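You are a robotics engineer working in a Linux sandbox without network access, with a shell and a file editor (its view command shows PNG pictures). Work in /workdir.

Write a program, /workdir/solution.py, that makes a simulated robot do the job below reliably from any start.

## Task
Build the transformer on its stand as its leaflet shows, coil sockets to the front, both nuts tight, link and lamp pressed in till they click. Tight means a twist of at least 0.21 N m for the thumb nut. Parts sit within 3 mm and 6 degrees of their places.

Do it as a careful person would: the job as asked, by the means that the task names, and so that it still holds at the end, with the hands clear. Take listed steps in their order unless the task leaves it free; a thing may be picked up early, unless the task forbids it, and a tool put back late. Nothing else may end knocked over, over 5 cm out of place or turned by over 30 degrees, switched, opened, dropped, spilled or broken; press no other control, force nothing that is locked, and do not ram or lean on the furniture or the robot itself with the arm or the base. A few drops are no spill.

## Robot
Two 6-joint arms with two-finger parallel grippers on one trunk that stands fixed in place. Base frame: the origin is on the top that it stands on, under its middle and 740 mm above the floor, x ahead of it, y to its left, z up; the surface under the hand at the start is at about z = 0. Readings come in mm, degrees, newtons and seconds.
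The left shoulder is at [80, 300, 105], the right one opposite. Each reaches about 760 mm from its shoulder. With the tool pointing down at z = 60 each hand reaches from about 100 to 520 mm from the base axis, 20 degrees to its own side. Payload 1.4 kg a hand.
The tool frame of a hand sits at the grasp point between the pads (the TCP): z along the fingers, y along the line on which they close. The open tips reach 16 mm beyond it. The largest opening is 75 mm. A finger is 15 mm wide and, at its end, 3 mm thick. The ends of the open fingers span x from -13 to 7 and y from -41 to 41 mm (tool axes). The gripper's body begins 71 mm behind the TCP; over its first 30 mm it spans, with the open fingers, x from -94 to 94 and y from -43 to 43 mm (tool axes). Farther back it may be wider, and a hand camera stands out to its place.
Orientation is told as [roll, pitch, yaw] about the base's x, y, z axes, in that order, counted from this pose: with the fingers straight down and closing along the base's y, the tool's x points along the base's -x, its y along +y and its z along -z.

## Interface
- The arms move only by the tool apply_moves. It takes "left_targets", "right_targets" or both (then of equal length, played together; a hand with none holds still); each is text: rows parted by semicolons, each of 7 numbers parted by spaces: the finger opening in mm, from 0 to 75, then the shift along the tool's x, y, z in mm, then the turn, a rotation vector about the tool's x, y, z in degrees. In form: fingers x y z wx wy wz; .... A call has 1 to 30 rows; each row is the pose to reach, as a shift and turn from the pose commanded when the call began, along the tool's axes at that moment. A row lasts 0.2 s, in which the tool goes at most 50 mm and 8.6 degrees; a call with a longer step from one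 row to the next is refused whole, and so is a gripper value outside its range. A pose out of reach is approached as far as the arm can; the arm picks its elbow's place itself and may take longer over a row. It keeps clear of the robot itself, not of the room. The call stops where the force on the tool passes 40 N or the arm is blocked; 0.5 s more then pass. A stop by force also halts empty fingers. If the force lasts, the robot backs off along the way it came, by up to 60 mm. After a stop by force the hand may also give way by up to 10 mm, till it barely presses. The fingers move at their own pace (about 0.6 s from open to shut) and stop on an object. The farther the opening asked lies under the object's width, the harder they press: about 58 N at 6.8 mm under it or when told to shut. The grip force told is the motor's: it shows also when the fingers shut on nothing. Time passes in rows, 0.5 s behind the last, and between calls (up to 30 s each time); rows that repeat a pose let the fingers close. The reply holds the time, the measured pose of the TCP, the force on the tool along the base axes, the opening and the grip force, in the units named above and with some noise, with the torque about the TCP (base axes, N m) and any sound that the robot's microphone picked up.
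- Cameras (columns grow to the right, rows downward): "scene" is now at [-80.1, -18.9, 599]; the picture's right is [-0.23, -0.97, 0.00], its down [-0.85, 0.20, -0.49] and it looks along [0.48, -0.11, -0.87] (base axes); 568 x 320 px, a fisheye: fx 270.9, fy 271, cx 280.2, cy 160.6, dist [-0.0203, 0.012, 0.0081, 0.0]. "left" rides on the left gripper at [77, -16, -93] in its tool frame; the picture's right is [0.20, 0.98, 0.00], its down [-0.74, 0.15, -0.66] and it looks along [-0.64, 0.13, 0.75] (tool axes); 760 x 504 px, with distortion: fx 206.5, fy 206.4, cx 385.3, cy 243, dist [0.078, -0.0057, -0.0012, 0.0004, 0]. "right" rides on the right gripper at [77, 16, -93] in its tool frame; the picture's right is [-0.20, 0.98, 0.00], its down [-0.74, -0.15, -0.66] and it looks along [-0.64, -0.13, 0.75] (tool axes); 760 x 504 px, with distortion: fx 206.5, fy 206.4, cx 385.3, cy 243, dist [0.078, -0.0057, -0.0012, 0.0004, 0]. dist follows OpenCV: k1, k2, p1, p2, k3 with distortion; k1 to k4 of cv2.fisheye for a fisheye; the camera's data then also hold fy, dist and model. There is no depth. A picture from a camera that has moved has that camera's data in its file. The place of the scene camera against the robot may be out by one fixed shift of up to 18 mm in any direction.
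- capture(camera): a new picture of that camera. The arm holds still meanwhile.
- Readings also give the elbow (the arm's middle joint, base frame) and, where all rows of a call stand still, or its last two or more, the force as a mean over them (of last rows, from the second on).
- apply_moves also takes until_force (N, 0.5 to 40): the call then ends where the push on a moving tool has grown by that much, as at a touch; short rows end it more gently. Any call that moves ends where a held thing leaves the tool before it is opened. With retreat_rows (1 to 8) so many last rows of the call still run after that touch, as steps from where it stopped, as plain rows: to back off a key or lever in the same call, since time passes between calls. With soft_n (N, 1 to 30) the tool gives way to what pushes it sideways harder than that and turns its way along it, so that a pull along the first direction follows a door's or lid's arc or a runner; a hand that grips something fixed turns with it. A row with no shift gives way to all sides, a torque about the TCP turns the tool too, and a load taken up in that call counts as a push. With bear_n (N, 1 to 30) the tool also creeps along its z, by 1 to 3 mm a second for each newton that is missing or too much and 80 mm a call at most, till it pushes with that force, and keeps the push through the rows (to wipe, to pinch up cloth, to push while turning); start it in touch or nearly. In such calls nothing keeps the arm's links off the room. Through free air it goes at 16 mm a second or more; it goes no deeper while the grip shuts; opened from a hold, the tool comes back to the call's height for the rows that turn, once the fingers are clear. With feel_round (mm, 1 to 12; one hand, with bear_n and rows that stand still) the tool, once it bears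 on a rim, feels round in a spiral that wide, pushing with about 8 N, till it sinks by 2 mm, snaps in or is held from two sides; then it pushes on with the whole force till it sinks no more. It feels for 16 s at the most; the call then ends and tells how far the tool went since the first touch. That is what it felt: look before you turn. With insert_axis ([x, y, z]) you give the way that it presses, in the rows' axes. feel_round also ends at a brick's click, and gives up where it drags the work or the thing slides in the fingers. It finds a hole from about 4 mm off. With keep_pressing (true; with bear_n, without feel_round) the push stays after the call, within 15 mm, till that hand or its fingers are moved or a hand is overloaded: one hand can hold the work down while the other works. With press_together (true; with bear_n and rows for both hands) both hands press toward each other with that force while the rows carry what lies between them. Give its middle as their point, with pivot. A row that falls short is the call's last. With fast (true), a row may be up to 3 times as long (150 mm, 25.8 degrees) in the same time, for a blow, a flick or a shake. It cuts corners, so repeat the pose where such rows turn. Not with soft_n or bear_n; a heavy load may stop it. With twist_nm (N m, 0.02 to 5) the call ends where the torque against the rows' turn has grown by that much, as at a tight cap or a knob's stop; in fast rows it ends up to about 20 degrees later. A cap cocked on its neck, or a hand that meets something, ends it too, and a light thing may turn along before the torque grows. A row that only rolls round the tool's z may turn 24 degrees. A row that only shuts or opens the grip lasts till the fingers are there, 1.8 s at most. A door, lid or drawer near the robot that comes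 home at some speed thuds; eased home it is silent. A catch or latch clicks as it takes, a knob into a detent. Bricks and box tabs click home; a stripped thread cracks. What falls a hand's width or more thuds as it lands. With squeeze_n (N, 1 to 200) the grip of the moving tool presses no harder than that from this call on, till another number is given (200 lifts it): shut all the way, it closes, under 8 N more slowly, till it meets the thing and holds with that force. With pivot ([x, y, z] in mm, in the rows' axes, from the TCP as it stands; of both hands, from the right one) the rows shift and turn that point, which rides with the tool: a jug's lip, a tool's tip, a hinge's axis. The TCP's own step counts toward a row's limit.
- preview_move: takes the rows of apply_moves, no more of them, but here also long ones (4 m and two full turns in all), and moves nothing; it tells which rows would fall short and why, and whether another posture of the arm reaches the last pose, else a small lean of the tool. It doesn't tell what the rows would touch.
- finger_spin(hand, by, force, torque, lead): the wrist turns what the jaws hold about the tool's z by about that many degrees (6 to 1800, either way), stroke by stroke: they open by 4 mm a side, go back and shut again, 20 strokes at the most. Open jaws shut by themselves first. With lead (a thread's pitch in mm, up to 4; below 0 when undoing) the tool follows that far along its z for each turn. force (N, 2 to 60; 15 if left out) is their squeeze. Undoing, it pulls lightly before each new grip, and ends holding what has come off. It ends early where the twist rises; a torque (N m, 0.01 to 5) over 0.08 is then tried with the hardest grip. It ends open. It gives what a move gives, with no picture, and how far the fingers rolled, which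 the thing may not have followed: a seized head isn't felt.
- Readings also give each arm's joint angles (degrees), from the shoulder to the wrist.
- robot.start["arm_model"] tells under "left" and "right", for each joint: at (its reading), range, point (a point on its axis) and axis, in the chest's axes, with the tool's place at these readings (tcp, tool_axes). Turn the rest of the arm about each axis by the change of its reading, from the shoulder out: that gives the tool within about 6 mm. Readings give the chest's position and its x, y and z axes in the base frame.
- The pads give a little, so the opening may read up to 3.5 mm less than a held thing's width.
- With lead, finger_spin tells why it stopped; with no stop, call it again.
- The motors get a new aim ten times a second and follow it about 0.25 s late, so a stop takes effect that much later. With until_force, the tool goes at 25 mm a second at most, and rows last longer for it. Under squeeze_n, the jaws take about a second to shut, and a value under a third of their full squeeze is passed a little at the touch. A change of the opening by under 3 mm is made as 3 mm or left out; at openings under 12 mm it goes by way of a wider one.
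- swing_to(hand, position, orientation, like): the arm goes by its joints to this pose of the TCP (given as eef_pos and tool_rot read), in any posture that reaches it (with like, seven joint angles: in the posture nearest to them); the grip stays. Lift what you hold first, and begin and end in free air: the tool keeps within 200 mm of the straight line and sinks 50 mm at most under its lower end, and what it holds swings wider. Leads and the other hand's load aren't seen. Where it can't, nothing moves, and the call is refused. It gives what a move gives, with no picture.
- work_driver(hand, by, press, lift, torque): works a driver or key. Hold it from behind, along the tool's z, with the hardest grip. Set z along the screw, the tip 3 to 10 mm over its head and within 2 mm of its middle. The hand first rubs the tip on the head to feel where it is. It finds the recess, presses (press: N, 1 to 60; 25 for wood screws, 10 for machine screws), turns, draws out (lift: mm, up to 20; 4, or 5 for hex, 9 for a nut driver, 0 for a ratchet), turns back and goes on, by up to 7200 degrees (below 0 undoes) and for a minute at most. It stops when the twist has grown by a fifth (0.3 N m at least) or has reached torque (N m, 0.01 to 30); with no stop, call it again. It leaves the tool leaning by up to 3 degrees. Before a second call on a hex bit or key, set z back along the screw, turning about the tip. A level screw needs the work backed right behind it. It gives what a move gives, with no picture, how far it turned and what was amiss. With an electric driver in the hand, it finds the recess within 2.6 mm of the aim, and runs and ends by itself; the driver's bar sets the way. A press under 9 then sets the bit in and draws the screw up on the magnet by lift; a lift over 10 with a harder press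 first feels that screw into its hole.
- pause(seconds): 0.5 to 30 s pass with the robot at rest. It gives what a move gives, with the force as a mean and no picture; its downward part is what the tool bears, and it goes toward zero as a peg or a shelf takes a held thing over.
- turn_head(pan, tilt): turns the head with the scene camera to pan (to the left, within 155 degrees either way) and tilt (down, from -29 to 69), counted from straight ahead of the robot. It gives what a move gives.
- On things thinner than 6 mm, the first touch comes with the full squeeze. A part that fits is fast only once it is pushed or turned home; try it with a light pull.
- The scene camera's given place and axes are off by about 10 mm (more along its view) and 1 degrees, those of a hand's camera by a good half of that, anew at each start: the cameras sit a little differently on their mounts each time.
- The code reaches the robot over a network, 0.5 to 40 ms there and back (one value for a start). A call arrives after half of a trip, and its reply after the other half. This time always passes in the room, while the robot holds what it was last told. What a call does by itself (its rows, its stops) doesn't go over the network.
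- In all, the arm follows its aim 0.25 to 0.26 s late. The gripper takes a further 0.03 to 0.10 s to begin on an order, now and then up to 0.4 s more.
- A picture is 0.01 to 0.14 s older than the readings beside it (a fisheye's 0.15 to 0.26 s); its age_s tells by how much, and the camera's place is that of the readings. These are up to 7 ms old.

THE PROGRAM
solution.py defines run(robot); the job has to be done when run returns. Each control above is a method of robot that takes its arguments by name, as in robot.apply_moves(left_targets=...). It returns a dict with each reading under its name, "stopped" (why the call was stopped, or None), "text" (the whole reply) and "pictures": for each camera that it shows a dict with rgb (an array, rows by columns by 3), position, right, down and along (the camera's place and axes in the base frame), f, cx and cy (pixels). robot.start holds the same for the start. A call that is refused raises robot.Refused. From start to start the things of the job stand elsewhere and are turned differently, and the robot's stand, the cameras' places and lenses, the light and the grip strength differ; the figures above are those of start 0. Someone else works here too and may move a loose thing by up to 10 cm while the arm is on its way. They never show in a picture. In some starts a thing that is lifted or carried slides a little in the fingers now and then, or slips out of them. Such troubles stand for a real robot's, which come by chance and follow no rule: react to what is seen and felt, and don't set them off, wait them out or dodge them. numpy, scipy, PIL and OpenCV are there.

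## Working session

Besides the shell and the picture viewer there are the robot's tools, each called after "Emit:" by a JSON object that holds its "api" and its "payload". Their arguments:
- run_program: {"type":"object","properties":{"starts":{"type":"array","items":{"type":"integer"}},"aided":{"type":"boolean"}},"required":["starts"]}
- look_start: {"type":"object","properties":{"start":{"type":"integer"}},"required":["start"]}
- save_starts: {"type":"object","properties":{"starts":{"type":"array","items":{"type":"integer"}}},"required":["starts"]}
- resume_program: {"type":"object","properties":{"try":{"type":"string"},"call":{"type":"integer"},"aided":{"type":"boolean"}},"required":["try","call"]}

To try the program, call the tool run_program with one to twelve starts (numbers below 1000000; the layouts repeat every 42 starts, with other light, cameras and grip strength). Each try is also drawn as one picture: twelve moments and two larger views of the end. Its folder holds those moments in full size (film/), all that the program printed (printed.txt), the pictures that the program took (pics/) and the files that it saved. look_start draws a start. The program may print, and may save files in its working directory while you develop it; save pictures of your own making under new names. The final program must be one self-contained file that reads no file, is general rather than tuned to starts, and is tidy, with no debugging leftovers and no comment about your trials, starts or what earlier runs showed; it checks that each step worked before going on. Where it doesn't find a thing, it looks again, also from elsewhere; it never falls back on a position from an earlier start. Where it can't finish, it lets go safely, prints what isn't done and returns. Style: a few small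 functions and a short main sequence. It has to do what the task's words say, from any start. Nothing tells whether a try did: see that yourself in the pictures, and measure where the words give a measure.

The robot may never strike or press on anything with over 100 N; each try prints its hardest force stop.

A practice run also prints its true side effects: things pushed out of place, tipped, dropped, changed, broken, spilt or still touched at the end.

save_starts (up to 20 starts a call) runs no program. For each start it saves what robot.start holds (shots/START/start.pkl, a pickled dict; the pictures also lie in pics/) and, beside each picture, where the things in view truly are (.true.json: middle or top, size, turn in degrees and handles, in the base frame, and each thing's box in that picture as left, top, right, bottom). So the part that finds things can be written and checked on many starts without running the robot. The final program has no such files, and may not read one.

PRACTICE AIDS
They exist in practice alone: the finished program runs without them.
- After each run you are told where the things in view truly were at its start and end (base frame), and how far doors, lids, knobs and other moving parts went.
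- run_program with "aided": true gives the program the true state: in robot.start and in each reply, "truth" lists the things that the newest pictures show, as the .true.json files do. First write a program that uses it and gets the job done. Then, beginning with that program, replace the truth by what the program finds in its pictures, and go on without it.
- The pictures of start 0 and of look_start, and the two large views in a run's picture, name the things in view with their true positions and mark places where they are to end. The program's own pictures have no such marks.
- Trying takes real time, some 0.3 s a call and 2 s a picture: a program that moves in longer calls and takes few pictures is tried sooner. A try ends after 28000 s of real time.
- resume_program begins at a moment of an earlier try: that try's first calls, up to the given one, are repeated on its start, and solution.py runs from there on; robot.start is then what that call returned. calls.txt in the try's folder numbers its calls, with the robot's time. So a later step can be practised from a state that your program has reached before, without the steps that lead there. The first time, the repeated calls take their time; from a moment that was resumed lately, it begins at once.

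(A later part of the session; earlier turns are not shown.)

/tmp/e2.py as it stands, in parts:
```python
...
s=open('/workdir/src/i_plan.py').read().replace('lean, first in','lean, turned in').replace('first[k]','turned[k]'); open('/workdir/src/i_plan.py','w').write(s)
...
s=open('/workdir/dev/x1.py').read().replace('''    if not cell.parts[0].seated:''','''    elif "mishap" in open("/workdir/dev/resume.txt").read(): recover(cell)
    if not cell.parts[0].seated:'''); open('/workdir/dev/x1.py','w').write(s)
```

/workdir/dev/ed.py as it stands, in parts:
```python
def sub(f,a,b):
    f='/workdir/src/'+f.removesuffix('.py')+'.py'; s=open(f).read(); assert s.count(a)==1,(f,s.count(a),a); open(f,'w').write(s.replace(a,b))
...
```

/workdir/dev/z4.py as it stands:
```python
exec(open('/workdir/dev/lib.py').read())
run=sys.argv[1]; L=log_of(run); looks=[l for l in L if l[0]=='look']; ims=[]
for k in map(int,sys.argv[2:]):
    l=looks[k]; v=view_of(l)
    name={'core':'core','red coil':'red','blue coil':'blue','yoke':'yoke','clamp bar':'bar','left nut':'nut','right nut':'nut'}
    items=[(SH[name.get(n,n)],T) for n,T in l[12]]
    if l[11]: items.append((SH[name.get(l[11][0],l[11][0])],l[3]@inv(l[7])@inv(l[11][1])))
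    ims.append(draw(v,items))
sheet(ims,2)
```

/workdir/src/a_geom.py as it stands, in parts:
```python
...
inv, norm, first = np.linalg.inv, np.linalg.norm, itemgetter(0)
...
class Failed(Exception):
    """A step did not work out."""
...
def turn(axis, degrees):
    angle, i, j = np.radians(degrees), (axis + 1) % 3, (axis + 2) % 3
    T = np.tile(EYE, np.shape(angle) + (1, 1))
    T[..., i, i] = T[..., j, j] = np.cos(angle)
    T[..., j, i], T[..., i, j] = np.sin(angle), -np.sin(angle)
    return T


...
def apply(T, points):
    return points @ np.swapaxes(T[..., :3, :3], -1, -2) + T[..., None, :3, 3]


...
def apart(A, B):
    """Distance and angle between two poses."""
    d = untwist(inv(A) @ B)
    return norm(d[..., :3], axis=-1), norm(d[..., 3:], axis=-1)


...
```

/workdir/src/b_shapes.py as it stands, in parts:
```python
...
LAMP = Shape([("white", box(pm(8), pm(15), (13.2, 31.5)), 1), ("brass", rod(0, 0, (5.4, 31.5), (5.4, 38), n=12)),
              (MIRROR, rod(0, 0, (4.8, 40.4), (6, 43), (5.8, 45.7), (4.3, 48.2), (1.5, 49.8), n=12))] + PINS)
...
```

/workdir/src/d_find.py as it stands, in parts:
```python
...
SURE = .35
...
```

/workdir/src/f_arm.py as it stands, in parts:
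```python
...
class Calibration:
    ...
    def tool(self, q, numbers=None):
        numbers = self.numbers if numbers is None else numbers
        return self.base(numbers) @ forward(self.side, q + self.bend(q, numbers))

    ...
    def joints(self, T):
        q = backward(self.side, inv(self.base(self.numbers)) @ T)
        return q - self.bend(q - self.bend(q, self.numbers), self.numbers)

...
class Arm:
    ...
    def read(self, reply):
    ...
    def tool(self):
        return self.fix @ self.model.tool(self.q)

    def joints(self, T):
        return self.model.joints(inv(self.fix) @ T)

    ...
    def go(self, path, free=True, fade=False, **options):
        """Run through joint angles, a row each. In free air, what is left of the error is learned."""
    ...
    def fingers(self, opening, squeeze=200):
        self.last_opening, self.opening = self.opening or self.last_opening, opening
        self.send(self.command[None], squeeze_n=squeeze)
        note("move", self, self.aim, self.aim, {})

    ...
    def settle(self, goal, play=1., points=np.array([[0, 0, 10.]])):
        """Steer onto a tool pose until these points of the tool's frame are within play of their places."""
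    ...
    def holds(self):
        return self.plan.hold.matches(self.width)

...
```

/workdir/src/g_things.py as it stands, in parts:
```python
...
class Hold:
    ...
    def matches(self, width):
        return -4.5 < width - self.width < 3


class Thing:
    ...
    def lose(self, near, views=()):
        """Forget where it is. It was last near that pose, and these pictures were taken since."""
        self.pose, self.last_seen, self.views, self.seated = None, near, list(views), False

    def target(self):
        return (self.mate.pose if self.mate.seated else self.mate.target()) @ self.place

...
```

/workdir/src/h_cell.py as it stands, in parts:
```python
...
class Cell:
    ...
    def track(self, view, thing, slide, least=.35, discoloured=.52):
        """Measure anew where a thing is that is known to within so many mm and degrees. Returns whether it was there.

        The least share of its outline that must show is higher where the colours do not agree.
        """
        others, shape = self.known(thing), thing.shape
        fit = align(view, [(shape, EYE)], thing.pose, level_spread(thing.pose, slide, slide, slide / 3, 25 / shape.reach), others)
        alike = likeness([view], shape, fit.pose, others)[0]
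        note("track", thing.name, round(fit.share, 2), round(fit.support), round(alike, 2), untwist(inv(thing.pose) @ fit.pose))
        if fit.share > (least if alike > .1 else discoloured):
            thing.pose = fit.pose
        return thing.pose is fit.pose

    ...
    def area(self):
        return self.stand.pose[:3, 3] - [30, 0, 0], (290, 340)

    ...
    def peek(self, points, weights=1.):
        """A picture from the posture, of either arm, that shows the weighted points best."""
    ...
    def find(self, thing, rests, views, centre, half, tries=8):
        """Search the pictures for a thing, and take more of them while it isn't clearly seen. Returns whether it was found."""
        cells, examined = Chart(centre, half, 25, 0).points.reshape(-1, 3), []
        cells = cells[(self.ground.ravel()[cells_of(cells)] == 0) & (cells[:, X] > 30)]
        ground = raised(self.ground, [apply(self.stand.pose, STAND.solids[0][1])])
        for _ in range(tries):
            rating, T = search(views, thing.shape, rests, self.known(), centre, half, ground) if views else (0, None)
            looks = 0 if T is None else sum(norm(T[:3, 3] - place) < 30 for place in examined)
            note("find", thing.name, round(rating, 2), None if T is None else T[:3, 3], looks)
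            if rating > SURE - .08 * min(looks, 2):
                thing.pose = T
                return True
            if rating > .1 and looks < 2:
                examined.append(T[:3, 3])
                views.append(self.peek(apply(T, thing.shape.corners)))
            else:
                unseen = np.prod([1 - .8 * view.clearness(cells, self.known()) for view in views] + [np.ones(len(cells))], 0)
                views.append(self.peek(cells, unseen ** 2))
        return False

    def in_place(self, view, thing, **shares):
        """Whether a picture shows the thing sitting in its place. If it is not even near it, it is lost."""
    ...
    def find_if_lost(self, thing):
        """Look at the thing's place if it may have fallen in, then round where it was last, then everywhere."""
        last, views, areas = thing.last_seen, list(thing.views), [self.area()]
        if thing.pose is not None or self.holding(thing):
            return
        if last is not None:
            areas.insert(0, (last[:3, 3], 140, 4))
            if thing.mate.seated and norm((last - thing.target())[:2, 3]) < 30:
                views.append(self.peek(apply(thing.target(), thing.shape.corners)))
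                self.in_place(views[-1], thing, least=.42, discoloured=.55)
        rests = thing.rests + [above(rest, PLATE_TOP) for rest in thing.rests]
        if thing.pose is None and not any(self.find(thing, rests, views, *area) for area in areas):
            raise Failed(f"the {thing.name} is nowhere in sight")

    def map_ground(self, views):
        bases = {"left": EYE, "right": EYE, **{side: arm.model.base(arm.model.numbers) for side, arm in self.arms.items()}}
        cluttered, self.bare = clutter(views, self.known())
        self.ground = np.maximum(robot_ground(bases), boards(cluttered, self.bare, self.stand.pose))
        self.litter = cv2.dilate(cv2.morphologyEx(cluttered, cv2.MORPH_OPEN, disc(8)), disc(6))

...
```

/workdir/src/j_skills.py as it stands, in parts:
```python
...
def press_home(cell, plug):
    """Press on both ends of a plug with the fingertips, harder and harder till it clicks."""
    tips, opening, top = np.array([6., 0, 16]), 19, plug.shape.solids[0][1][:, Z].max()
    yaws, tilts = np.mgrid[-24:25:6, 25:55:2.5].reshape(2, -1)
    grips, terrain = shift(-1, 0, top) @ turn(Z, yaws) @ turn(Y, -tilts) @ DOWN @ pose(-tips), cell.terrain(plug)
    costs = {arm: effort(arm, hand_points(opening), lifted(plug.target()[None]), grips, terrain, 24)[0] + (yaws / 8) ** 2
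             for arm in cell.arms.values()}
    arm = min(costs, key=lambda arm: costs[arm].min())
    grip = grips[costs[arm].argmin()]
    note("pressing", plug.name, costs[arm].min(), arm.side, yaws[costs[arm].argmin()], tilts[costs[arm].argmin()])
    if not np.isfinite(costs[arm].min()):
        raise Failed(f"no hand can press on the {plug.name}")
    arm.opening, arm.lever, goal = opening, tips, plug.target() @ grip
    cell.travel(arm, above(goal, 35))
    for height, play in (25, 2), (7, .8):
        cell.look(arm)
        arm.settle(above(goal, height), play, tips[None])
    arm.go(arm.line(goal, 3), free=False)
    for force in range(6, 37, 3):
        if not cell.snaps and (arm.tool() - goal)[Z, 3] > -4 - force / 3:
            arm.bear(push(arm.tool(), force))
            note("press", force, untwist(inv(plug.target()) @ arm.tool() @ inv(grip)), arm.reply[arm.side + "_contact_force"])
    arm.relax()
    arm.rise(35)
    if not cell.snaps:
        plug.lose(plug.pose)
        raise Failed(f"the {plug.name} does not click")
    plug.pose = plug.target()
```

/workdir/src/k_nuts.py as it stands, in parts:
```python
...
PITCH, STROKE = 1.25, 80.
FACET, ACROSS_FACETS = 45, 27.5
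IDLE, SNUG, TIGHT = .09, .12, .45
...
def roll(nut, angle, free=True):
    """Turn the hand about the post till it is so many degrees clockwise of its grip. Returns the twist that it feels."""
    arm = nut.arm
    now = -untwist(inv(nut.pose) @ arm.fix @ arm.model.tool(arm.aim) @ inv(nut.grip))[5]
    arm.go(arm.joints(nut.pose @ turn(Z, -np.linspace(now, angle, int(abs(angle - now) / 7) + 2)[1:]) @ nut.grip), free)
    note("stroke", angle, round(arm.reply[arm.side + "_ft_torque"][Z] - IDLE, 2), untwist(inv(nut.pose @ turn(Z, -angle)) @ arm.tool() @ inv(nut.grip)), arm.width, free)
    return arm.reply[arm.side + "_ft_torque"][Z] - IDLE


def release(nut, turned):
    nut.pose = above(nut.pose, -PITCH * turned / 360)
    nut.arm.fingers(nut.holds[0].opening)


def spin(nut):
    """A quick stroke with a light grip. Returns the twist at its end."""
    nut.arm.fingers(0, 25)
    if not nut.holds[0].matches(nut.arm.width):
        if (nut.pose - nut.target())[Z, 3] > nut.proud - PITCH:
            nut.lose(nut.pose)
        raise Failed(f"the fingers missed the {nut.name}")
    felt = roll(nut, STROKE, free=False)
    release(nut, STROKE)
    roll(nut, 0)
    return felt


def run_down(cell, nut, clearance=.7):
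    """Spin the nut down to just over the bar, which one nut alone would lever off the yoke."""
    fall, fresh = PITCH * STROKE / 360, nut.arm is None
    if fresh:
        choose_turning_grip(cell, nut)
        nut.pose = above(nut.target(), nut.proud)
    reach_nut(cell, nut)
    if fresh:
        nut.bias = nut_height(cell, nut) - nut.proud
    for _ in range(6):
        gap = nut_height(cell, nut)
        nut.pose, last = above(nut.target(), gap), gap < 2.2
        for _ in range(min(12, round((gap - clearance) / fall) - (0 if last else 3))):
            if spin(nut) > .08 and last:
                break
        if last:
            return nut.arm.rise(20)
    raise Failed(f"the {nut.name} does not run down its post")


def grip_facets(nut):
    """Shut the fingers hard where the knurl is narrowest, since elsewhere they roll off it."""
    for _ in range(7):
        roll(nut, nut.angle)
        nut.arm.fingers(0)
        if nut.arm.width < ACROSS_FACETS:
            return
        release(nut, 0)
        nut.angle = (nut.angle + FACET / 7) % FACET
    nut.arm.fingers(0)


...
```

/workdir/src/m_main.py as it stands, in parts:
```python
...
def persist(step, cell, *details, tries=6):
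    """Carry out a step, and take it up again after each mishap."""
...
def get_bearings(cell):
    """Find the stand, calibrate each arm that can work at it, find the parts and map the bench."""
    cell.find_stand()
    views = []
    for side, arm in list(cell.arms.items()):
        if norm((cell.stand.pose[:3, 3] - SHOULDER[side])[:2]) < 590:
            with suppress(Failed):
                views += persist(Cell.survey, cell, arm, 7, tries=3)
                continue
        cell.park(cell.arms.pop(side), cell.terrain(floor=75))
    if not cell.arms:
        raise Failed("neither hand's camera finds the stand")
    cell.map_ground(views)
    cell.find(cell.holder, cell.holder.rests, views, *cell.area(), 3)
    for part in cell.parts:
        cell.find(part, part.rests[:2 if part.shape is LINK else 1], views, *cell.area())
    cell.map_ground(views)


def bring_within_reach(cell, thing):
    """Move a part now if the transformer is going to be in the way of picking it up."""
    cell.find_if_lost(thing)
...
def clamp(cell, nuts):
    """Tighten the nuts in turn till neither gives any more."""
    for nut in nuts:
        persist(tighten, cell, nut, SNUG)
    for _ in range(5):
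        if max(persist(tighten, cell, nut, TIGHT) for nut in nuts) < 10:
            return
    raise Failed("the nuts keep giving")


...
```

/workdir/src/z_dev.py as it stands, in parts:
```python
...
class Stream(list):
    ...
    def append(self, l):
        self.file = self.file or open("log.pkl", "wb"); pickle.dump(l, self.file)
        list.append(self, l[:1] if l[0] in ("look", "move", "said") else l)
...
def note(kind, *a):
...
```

```bash
cd /workdir; export OMP_NUM_THREADS=1 OPENBLAS_NUM_THREADS=1; sed -n 14,20p runs/027_start14/notes.txt; sed -n 43,47p runs/027_start14/notes.txt; python dev/z4.py 027_start14 14 15; grep -B32 -A6 "mishap the red" runs/027_start16/notes.txt | cut -c1-120 | tail -120 | head -60
```

```text
look 13 left 0.63 330 fix [-0.14  0.1   0.24]
find holder 0.35 [ 366.17 -360.47   -0.33] 0
find core 0.33 [184.98 -90.47  -0.03] 0
look 14 right 0.00 0 fix [0. 0. 0.]
find core 0.17 [185.75 -90.77  -0.58] 1
look 15 right 0.64 339 fix [-0.11 -0.    0.11]
find core 0.16 [185.35 -89.91  -1.19] 2
plan lamp 49.0 right 0 [ 0.    1.    0.   -0.92  0.    0.38 11.55  0.   17.72] 0.0 False
find core 0 None 0
look 22 left 0.74 438 fix [0.11 0.08 0.26]
find core 0.44 [185.69 -91.08   0.05] 0
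plan core 28.0 right 0 [  0.     1.    -0.     0.61  -0.    -0.79  -7.61 -35.    69.92] 0.0 True
grip 0.6 [ 0.03 -0.01 -0.01 -0.04  0.02  0.01]
look 38 left 0.43 195 fix [ 0.08  1.01 -0.85]
track core 0.19 19 0.88 [-0.32 -0.02 -0.    0.01 -0.13  0.25]
miss [-0.46  0.45  0.82 -0.37  0.45  0.79]
settle 8 [ 0.25  0.   -0.03  0.16  0.   -0.02]
lower 53.0 0 [ 0.24 -0.02 52.98]
lower 47.0 0 [ 1.45 -1.01 50.6 ]
lower 47.6 1 [ 1.4  -1.15 50.49]
lower 44.0 1 [ 1.61 -1.71 50.12]
lower 46.6 2 [ 2.5  -1.44 50.11]
lower 43.6 2 [ 2.76 -1.58 50.45]
lower 46.1 3 [ 3.33 -2.65 50.41]
lower 45.6 4 [ 4.11 -3.61 50.49]
lower 45.1 5 [ 5.09 -3.95 50.18]
grip 0.57 [ 0.01 -0.03  0.01 -0.04  0.09 -0.01]
look 39 left 0.44 199 fix [ 0.27  1.09 -1.39]
track core 0.22 23 0.91 [-0.26 -0.02 -0.    0.01 -0.18  0.25]
miss [ 2.38 -0.95  4.36  2.36 -0.95  4.32]
settle 1 [-0.6   1.05  0.54 -0.46  1.05  0.54]
grip 0.6 [ 0.    0.   -0.01  0.06 -0.01  0.06]
look 40 left 0.47 212 fix [ 0.27  1.2  -0.64]
track core 0.16 16 0.91 [-0.06 -0.    0.    0.   -0.04  0.09]
miss [-0.62  1.18  1.31 -0.44  1.18  1.31]
settle 6 [-0.08 -0.38 -0.31  0.07 -0.38 -0.31]
lower 52.7 0 [ 0.06 -0.37 52.69]
lower 46.7 0 [ 1.49 -0.52 50.72]
lower 47.7 1 [ 1.15 -0.75 50.64]
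lower 44.1 1 [ 1.03 -0.85 50.65]
lower 47.1 2 [ 1.78 -0.3  51.14]
lower 46.6 3 [ 2.43 -1.19 50.44]
lower 45.9 4 [ 3.67 -2.3  50.32]
lower 45.3 5 [ 5.14 -3.71 50.54]
mishap the red coil does not go into its place
ck mishap248 248
grip 0.64 [ 0.06 -0.03 -0.08 -0.03 -0.01 -0.06]
look 41 left 0.48 333 fix [-0.71 -0.32 -1.05]
settle 0 [ 1.79 -0.28 -1.5 ]
lower 6.5 0 [ 1.8  -0.3   6.51]
lower 0.5 0 [-0.93 -0.36  0.8 ]
```

View /workdir/pics/s.png

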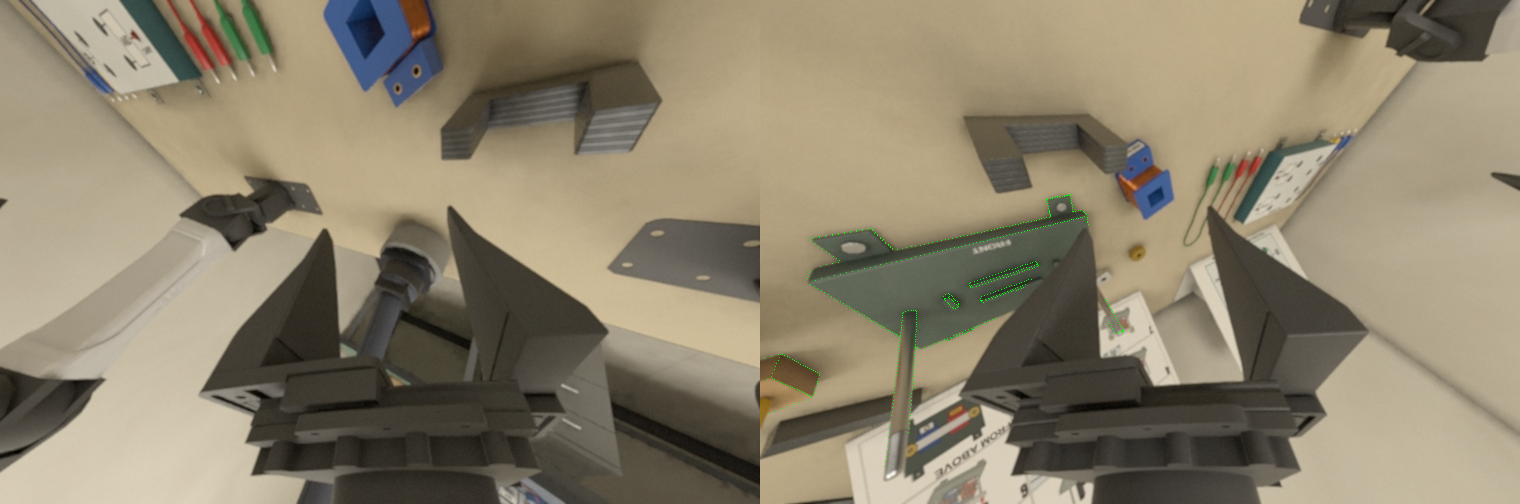

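```bash
cd /workdir; export OMP_NUM_THREADS=1 OPENBLAS_NUM_THREADS=1; grep -n "plan\|inserted\|seated\|suits\|track core\|mishap" runs/027_start16/notes.txt | head -40 | cut -c1-140; python dev/z4.py 027_start16 39 40; python - <<'E'
import cv2
im=cv2.imread('/workdir/pics/s.png'); a=im[0:330,180:600]; b=im[0:330,940:1360]
import numpy as np
cv2.imwrite('/workdir/pics/s.png',cv2.resize(np.hstack([a,b]),None,fx=2,fy=2,interpolation=cv2.INTER_CUBIC))
E
```

```text
26:plan clamp bar 47.0 left 0 [ 1.    0.   -0.   -0.   -0.26 -0.97  0.    3.75 20.01] 0.0 False
27:plan link 34.0 right 0 [-0.   -1.   -0.   -0.92  0.    0.38 13.4   0.   20.45] 0.0 False
28:plan lamp 47.0 right 2 [-0.    0.   -1.   -0.79 -0.61  0.   14.33 19.39 22.35] 0.0 False
29:plan core 24.0 left 0 [ 0.    1.    0.    0.71  0.   -0.71 -2.83 35.   62.83] 0.0 True
31:track core 0.61 179 1.0 [ 0.22  2.53  1.    0.25 -0.08  0.14]
34:track core 0.64 185 0.98 [-0.49 -0.03  0.31 -0.01  0.07  0.08]
40:suits 13.180985686643439
110:inserted core 3
112:track core 0.54 140 0.96 [ 0.18  0.65 -0.28  0.    0.08 -0.72]
113:seated core [ 0.18  0.65 -0.28  0.    0.08 -0.72]
115:plan red coil 17.0 left 0 [ 1.    0.   -0.   -0.   -0.61 -0.79  0.    7.61 51.92] 0.0 True
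126:suits 12.550381030888909
129:track core 0.23 27 0.84 [-0.31  0.02 -0.01 -0.07 -0.22  0.21]
134:track core 0.2 19 0.91 [-0.18 -0.02  0.    0.01 -0.11  0.19]
147:track core 0.16 15 0.94 [-0.1  -0.   -0.   -0.   -0.05  0.13]
152:track core 0.21 19 0.93 [-0.2  -0.02 -0.    0.01 -0.09  0.19]
167:track core 0.18 17 0.93 [-0.27 -0.02 -0.    0.01 -0.15  0.21]
172:track core 0.18 18 0.93 [-0.39 -0.03 -0.    0.02 -0.19  0.26]
187:track core 0.18 16 0.89 [-0.18 -0.01 -0.    0.01 -0.09  0.15]
192:track core 0.19 19 0.88 [-0.32 -0.02 -0.    0.01 -0.13  0.25]
206:track core 0.22 23 0.91 [-0.26 -0.02 -0.    0.01 -0.18  0.25]
211:track core 0.16 16 0.91 [-0.06 -0.    0.    0.   -0.04  0.09]
222:mishap the red coil does not go into its place
223:ck mishap248 248
232:plan red coil 19.0 right 0 [-1.    0.    0.    0.    0.13 -0.99  0.    0.   42.  ] 0.0 True
243:suits 10.833911145574689
246:track core 0.64 117 0.94 [-0.11 -0.08 -0.01  0.04 -0.06  0.2 ]
251:track core 0.57 103 0.97 [-0.08 -0.06 -0.01  0.07 -0.05  0.14]
271:inserted red coil 0
274:seated red coil [-0.45 -0.37  0.08 -0.73  0.12  0.08]
276:plan blue coil 19.0 right 0 [-1.    0.    0.    0.    0.13 -0.99  0.    0.   42.  ] 0.0 True
287:suits 7.4435188193899045
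290:track core 0.66 32 0.83 [ 0.03  0.27  0.01 -0.06  0.03 -0.02]
295:track core 0.65 28 0.92 [ 0.01  0.21  0.01 -0.05  0.03  0.02]
311:inserted blue coil 0
314:seated blue coil [-0.45 -1.19  0.46  0.19 -0.08  0.4 ]
316:plan yoke 19.0 right 0 [-1.    0.   -0.    0.    0.26 -0.97 -0.   -2.72 20.14] 0.0 True
327:suits 4.164638082553595
348:inserted yoke 1
351:seated yoke [ 0.57 -0.45 -0.14 -0.03 -0.01  0.16]
```

View /workdir/pics/s.png

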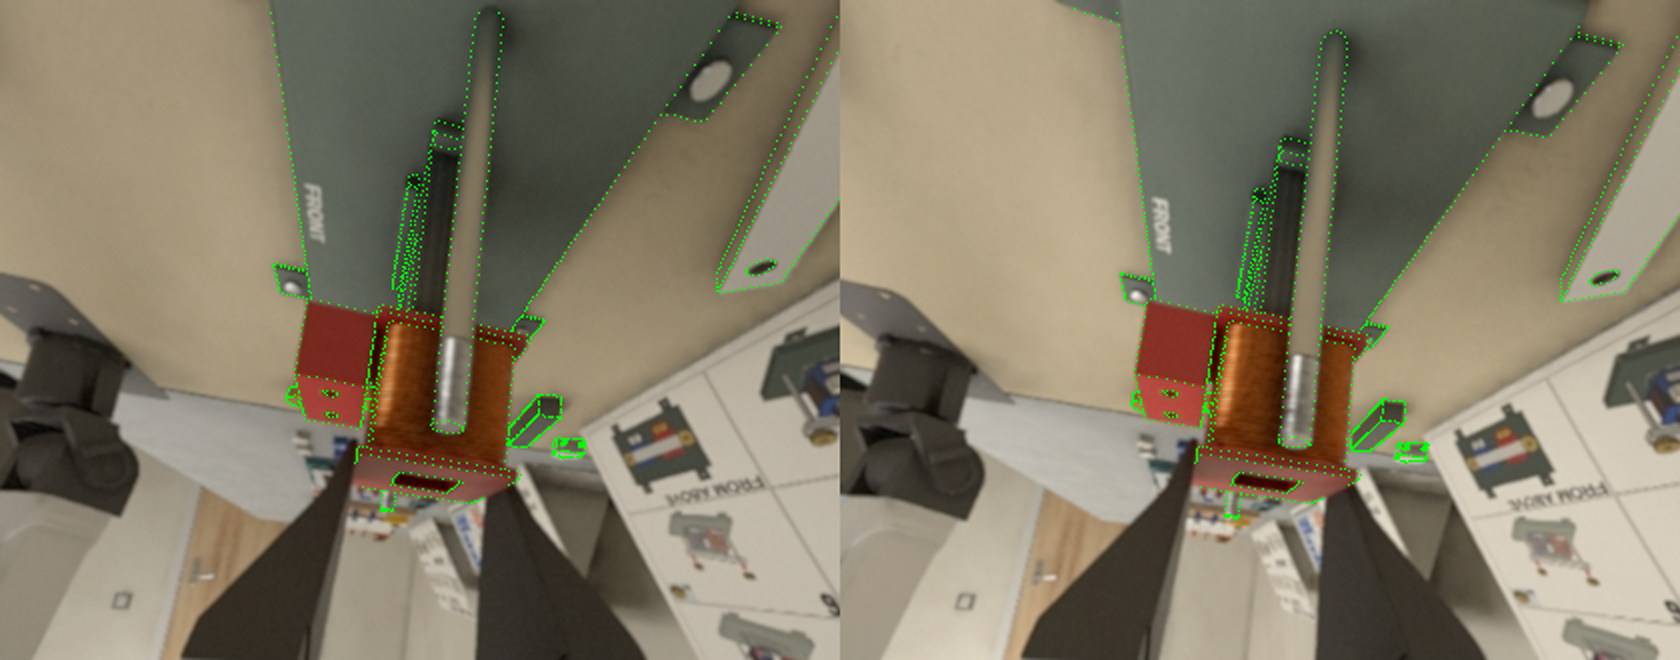

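```bash
cd /workdir; sed -n 41,112p runs/027_start16/notes.txt | grep -v "^grip\|^settle" | cut -c1-100; grep -B28 "inserted clamp" runs/027_start10/notes.txt | grep -v "^grip\|^settle"| cut -c1-100; grep -h "^inserted" runs/025*/notes.txt runs/027*/notes.txt | sort | uniq -c
```

```text
look 17 left 0.44 206 fix [ 0.19 -0.37 -1.55]
miss [-0.35  0.69  6.72 -0.65  0.68  7.25]
look 18 left 0.48 213 fix [ 0.55 -0.31 -2.41]
miss [-0.4   0.26 -1.61 -0.07  0.27 -1.35]
lower 7.4 0 [-1.44  1.85  7.39]
lower 1.4 0 [ 1.14 -1.64  5.34]
lower 2.3 1 [ 1.42 -2.2   5.05]
lower -1.5 1 [ 0.66 -2.66  5.24]
lower 1.5 2 [ 1.02 -2.6   4.84]
lower -1.7 2 [ 0.25 -2.76  4.83]
lower 0.8 3 [ 1.36 -5.57  4.99]
lower 0.3 4 [ 1.33 -4.44  4.89]
lower -0.2 5 [ 2.01 -5.04  4.88]
look 19 left 0.49 223 fix [-0.14 -1.   -2.57]
miss [-1.86 -1.6  -1.15 -1.62 -1.59 -1.2 ]
look 20 left 0.48 212 fix [ 1.6   0.58 -2.39]
miss [ 1.8   2.33 -1.7   1.83  2.33 -1.5 ]
look 21 left 0.47 210 fix [ 0.7  -0.2  -2.27]
miss [-0.1  -2.29  0.74  0.17 -2.29  0.42]
lower 8.7 0 [-0.26  0.3   8.7 ]
lower 2.7 0 [ 0.7  -1.47  6.68]
lower 3.7 1 [ 2.07 -2.73  6.27]
lower -0.2 1 [ 1.81 -2.88  6.57]
lower 2.8 2 [ 1.67 -2.72  5.58]
lower -0.9 2 [ 1.1  -2.97  5.66]
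lower 1.6 3 [ 1.89 -4.42  5.86]
lower 1.1 4 [ 2.96 -5.53  5.13]
lower 0.1 5 [ 3.28 -6.43  5.41]
look 22 left 0.48 223 fix [-0.48 -1.13 -2.66]
miss [-0.88 -4.64 -1.   -0.58 -4.64 -1.06]
look 23 left 0.47 207 fix [ 0.73 -0.06 -2.32]
miss [2.4  2.   1.37 2.18 2.   1.47]
look 24 left 0.47 209 fix [ 0.63 -0.21 -2.34]
miss [ 0.33 -0.44  0.84  0.31 -0.44  0.77]
lower 7.9 0 [ 0.08 -0.11  7.86]
lower 1.9 0 [ 1.47 -2.25  5.75]
lower 2.8 1 [ 1.92 -2.78  5.65]
lower -0.9 1 [ 0.92 -4.02  5.32]
lower 1.8 2 [ 1.59 -4.87  5.52]
lower 1.3 3 [ 1.76 -5.65  5.22]
lower 0.7 4 [ 2.71 -5.93  5.1 ]
lower 0.1 5 [ 2.57 -6.54  4.9 ]
look 25 left 0.46 212 fix [-0.32 -1.22 -3.13]
miss [-1.62 -4.35 -1.55 -1.08 -4.35 -1.58]
look 26 left 0.49 214 fix [ 0.67 -0.28 -2.59]
miss [1.01 0.83 0.55 0.85 0.82 0.54]
lower 8.9 0 [0.41 0.28 8.94]
lower 2.9 0 [-0.17 -0.13  5.13]
lower -1.4 0 [-0.12  0.01  1.64]
inserted core 3
look 27 left 0.49 207 fix [ 0.75  0.4  -1.29]
track core 0.54 140 0.96 [ 0.18  0.65 -0.28  0.    0.08 -0.72]
look 41 right 0.73 352 fix [0.54 0.61 0.03]
miss [ 0.36  1.68 -0.17 -0.02  1.68  1.12]
lower 32.1 0 [-0.09 -0.2  32.07]
lower 26.1 0 [ 0.13 -0.14 29.78]
lower 26.8 1 [-0.17 -0.55 29.66]
lower 23.2 1 [-0.38 -0.17 29.7 ]
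lower 26.2 2 [-0.41 -0.51 29.47]
lower 23.0 2 [-0.51 -0.77 29.48]
lower 25.5 3 [ 0.21 -1.67 29.62]
lower 25.0 4 [ 1.5  -3.6  29.52]
lower 24.5 5 [ 2.09 -3.39 29.26]
look 42 right 0.69 380 fix [ 1.03 -0.24  0.46]
miss [-0.84  8.7  -1.07  0.33  8.7  -1.75]
look 43 right 0.66 354 fix [ 1.15 -0.03  0.34]
miss [ 0.77  0.36 -2.11  0.91  0.36 -2.14]
lower 31.7 0 [ 0.55  0.01 31.69]
lower 25.7 0 [ 0.23  0.25 27.86]
lower 21.4 0 [ 0.84  0.28 23.56]
lower 17.1 0 [ 0.55  0.27 18.87]
lower 12.4 0 [ 0.66  0.26 14.47]
lower 8.0 0 [0.47 0.26 9.38]
lower 2.9 0 [0.57 0.25 3.58]
lower -2.0 0 [0.76 0.17 0.74]
inserted clamp bar 3
     24 inserted blue coil 0
     23 inserted clamp bar 0
      2 inserted clamp bar 3
     22 inserted core 0
      1 inserted core 1
      1 inserted core 3
     21 inserted lamp 0
      2 inserted lamp 1
     24 inserted left nut 0
     22 inserted link 0
      1 inserted link 1
     23 inserted red coil 0
      1 inserted red coil 1
     22 inserted right nut 0
      1 inserted right nut 2
      1 inserted right nut 4
     21 inserted yoke 0
      2 inserted yoke 1
      2 inserted yoke 2
```

```bash
cd /workdir; cat dev/ed.py; python - <<'E'
exec(open('/workdir/dev/ed.py').read())
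sub('j_skills.py','np.mgrid[-24:25:6, 25:55:2.5]','np.mgrid[-36:37:6, 25:55:2.5]')
sub('k_nuts.py','''    arm.go(arm.joints(nut.pose @ turn(Z, -np.linspace(now, angle, int(abs(angle - now) / 7) + 2)[1:]) @ nut.grip), free)
''','''    tools = nut.pose @ turn(Z, -np.linspace(now, angle, int(abs(angle - now) / 7) + 2)[1:]) @ nut.grip
    arm.go(arm.joints(tools), free)
    if free and apart(arm.tool(), tools[-1])[0] > 2.5:
        arm.settle(tools[-1], 1.5)
''')
sub('k_nuts.py','''def release(nut, turned):''','''def grasp(nut, squeeze=200):
    nut.arm.fingers(0, squeeze)
    if not nut.holds[0].matches(nut.arm.width):
        if (nut.pose - nut.target())[Z, 3] > nut.proud - PITCH:
            nut.lose(nut.pose)
        raise Failed(f"the fingers missed the {nut.name}")


def release(nut, turned):''')
sub('k_nuts.py','''    nut.arm.fingers(0, 25)
    if not nut.holds[0].matches(nut.arm.width):
        if (nut.pose - nut.target())[Z, 3] > nut.proud - PITCH:
            nut.lose(nut.pose)
        raise Failed(f"the fingers missed the {nut.name}")
    felt''','''    grasp(nut, 25)
    felt''')
sub('k_nuts.py','''        nut.arm.fingers(0)
        if nut.arm.width <''','''        grasp(nut)
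        if nut.arm.width <''')
sub('k_nuts.py','''% FACET
    nut.arm.fingers(0)''','''% FACET
    grasp(nut)''')
sub('h_cell.py','''        if fit.share > (least if alike > .1 else discoloured):''','''        if fit.share > (least if alike > (-.11 if shape is LAMP else .1) else discoloured):''')
sub('h_cell.py','''            if thing.mate.seated and norm((last - thing.target())[:2, 3]) < 30:
                views.append(self.peek(apply(thing.target(), thing.shape.corners)))
                self.in_place(views[-1], thing, least=.42, discoloured=.55)
''','''            for _ in range(2 if thing.mate.seated and norm((last - thing.target())[:2, 3]) < 30 else 0):
                if thing.pose is None:
                    views.append(self.peek(apply(thing.target(), thing.shape.corners)))
                    self.in_place(views[-1], thing, least=.42, discoloured=.55)
''')
sub('h_cell.py','''            looks = 0 if T is None else sum(norm(T[:3, 3] - place) < 30 for place in examined)
            note("find", thing.name, round(rating, 2), None if T is None else T[:3, 3], looks)
            if rating > SURE - .08 * min(looks, 2):
                thing.pose = T
                return True
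            if rating > .1 and looks < 2:
                examined.append(T[:3, 3])
''','''            earlier = [r for r, place in examined if rating > .1 and norm(T[:3, 3] - place) < 30]
            note("find", thing.name, round(rating, 2), None if T is None else T[:3, 3], earlier)
            if max(rating, np.mean(earlier + [rating])) > SURE - .08 * len(earlier):
                thing.pose = T
                return True
            if rating > .1 and len(earlier) < 2:
                examined.append((rating, T[:3, 3]))
''')
sub('m_main.py','''views, *cell.area())
    cell.map_ground(views)
''','''views, *cell.area())
    for part in cell.parts:
        with suppress(Failed):
            cell.find_if_lost(part)
    cell.map_ground(views)
''')
sub('m_main.py','''    for _ in range(5):
        if max(persist(tighten, cell, nut, TIGHT) for nut in nuts) < 10:''','''    for _ in range(6):
        if max(persist(tighten, cell, nut, TIGHT) for nut in nuts) < 11:''')
E
grep -h "^stroke" runs/027*/notes.txt | awk '$NF=="False"{print $(NF-1)}' | sort -n | uniq -c | awk '{printf "%s:%s ",$2,$1}'; dev/mk.sh dev/x1.py; echo /workdir/runs/027_start10/ck_mishap747.pkl > dev/resume.txt
```

```text
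def sub(f,a,b):
    f='/workdir/src/'+f.removesuffix('.py')+'.py'; s=open(f).read(); assert s.count(a)==1,(f,s.count(a),a); open(f,'w').write(s.replace(a,b))
def between(f,a,b,new):
    f='/workdir/src/'+f.removesuffix('.py')+'.py'; s=open(f).read(); i=s.index(a); j=s.index(b,i) if b else len(s); open(f,'w').write(s[:i]+new+s[j:])
0.0:61 26.5:3 26.6:91 26.7:79 26.8:283 26.9:138 27.0:308 27.2:91 27.3:36 27.4:41 27.5:3 27.7:1 28.0:9 28.1:54 28.2:26 28.3:16 28.4:22 28.5:24 28.6:7 28.7:2 28.8:70 28.9:63 29.0:56 29.1:46 29.2:42 29.3:16 29.4:1 
```

Emit:
{"api": "resume_program", "payload": {"try": "027_start10", "call": 747, "aided": true}}

```text
start 10: the program ran to its end; ended at 1171 s after 23 calls; force stops 0; side effects: none; picture: runs/028_start10/film.png
truly, at the start (base frame, mm): iron core middle [390.0, -20.0, 35.0], turned 153.0 degrees; red coil middle [294.0, -424.0, 23.0], turned -83.0 degrees; blue coil middle [136.0, -166.0, 23.0], turned -3.0 degrees; iron yoke middle [151.0, -456.0, 10.0], turned 152.0 degrees; clamp bar middle [467.0, -411.0, 6.0], turned 68.0 degrees; thumb nut middle [418.0, -104.0, 8.0], turned -159.0 degrees; thumb nut middle [290.0, -506.0, 8.0], turned 121.0 degrees; yellow bridging link middle [380.0, -425.0, 24.0], turned -97.0 degrees; white lamp block middle [341.0, -106.0, 8.0], turned 56.0 degrees; five keycap middle [235.0, -641.0, 7.0], turned -114.0 degrees; three keycap middle [234.0, -694.0, 7.0], turned -67.0 degrees; minus keycap middle [288.0, -638.0, 7.0], turned -70.0 degrees; equals keycap middle [288.0, -696.0, 7.0], turned -62.0 degrees; seven keycap middle [337.0, -638.0, 7.0], turned -69.0 degrees; red patch lead middle [368.0, 145.0, 3.0]; six keycap middle [338.0, -696.0, 7.0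], turned -94.0 degrees
truly, at the end (base frame, mm): iron core middle [335.0, -270.0, 51.0], turned 90.0 degrees; red coil middle [325.0, -235.0, 59.0], turned -90.0 degrees; blue coil middle [325.0, -305.0, 59.0], turned -90.0 degrees; iron yoke middle [335.0, -270.0, 96.0], turned 90.0 degrees; clamp bar middle [335.0, -270.0, 112.0], turned 90.0 degrees; thumb nut middle [335.0, -194.0, 125.0], turned -166.0 degrees; thumb nut middle [335.0, -346.0, 125.0], turned 133.0 degrees; yellow bridging link middle [300.0, -235.0, 63.0], turned -89.0 degrees; white lamp block middle [300.0, -306.0, 70.0], turned 89.0 degrees; five keycap middle [235.0, -641.0, 7.0], turned -114.0 degrees; minus keycap middle [288.0, -638.0, 7.0], turned -70.0 degrees; three keycap middle [234.0, -694.0, 7.0], turned -67.0 degrees; seven keycap middle [337.0, -638.0, 7.0], turned -69.0 degrees; small beech holder middle [375.0, -456.0, 10.0], turned -97.0 degrees; equals keycap middle [288.0, -696.0, 7.0], turned -62.0 degrees; six keycap middle [338.0, -696.0, 7.0], turned -94.0 degrees
DONE
 []
cpu 15 rss 307
```

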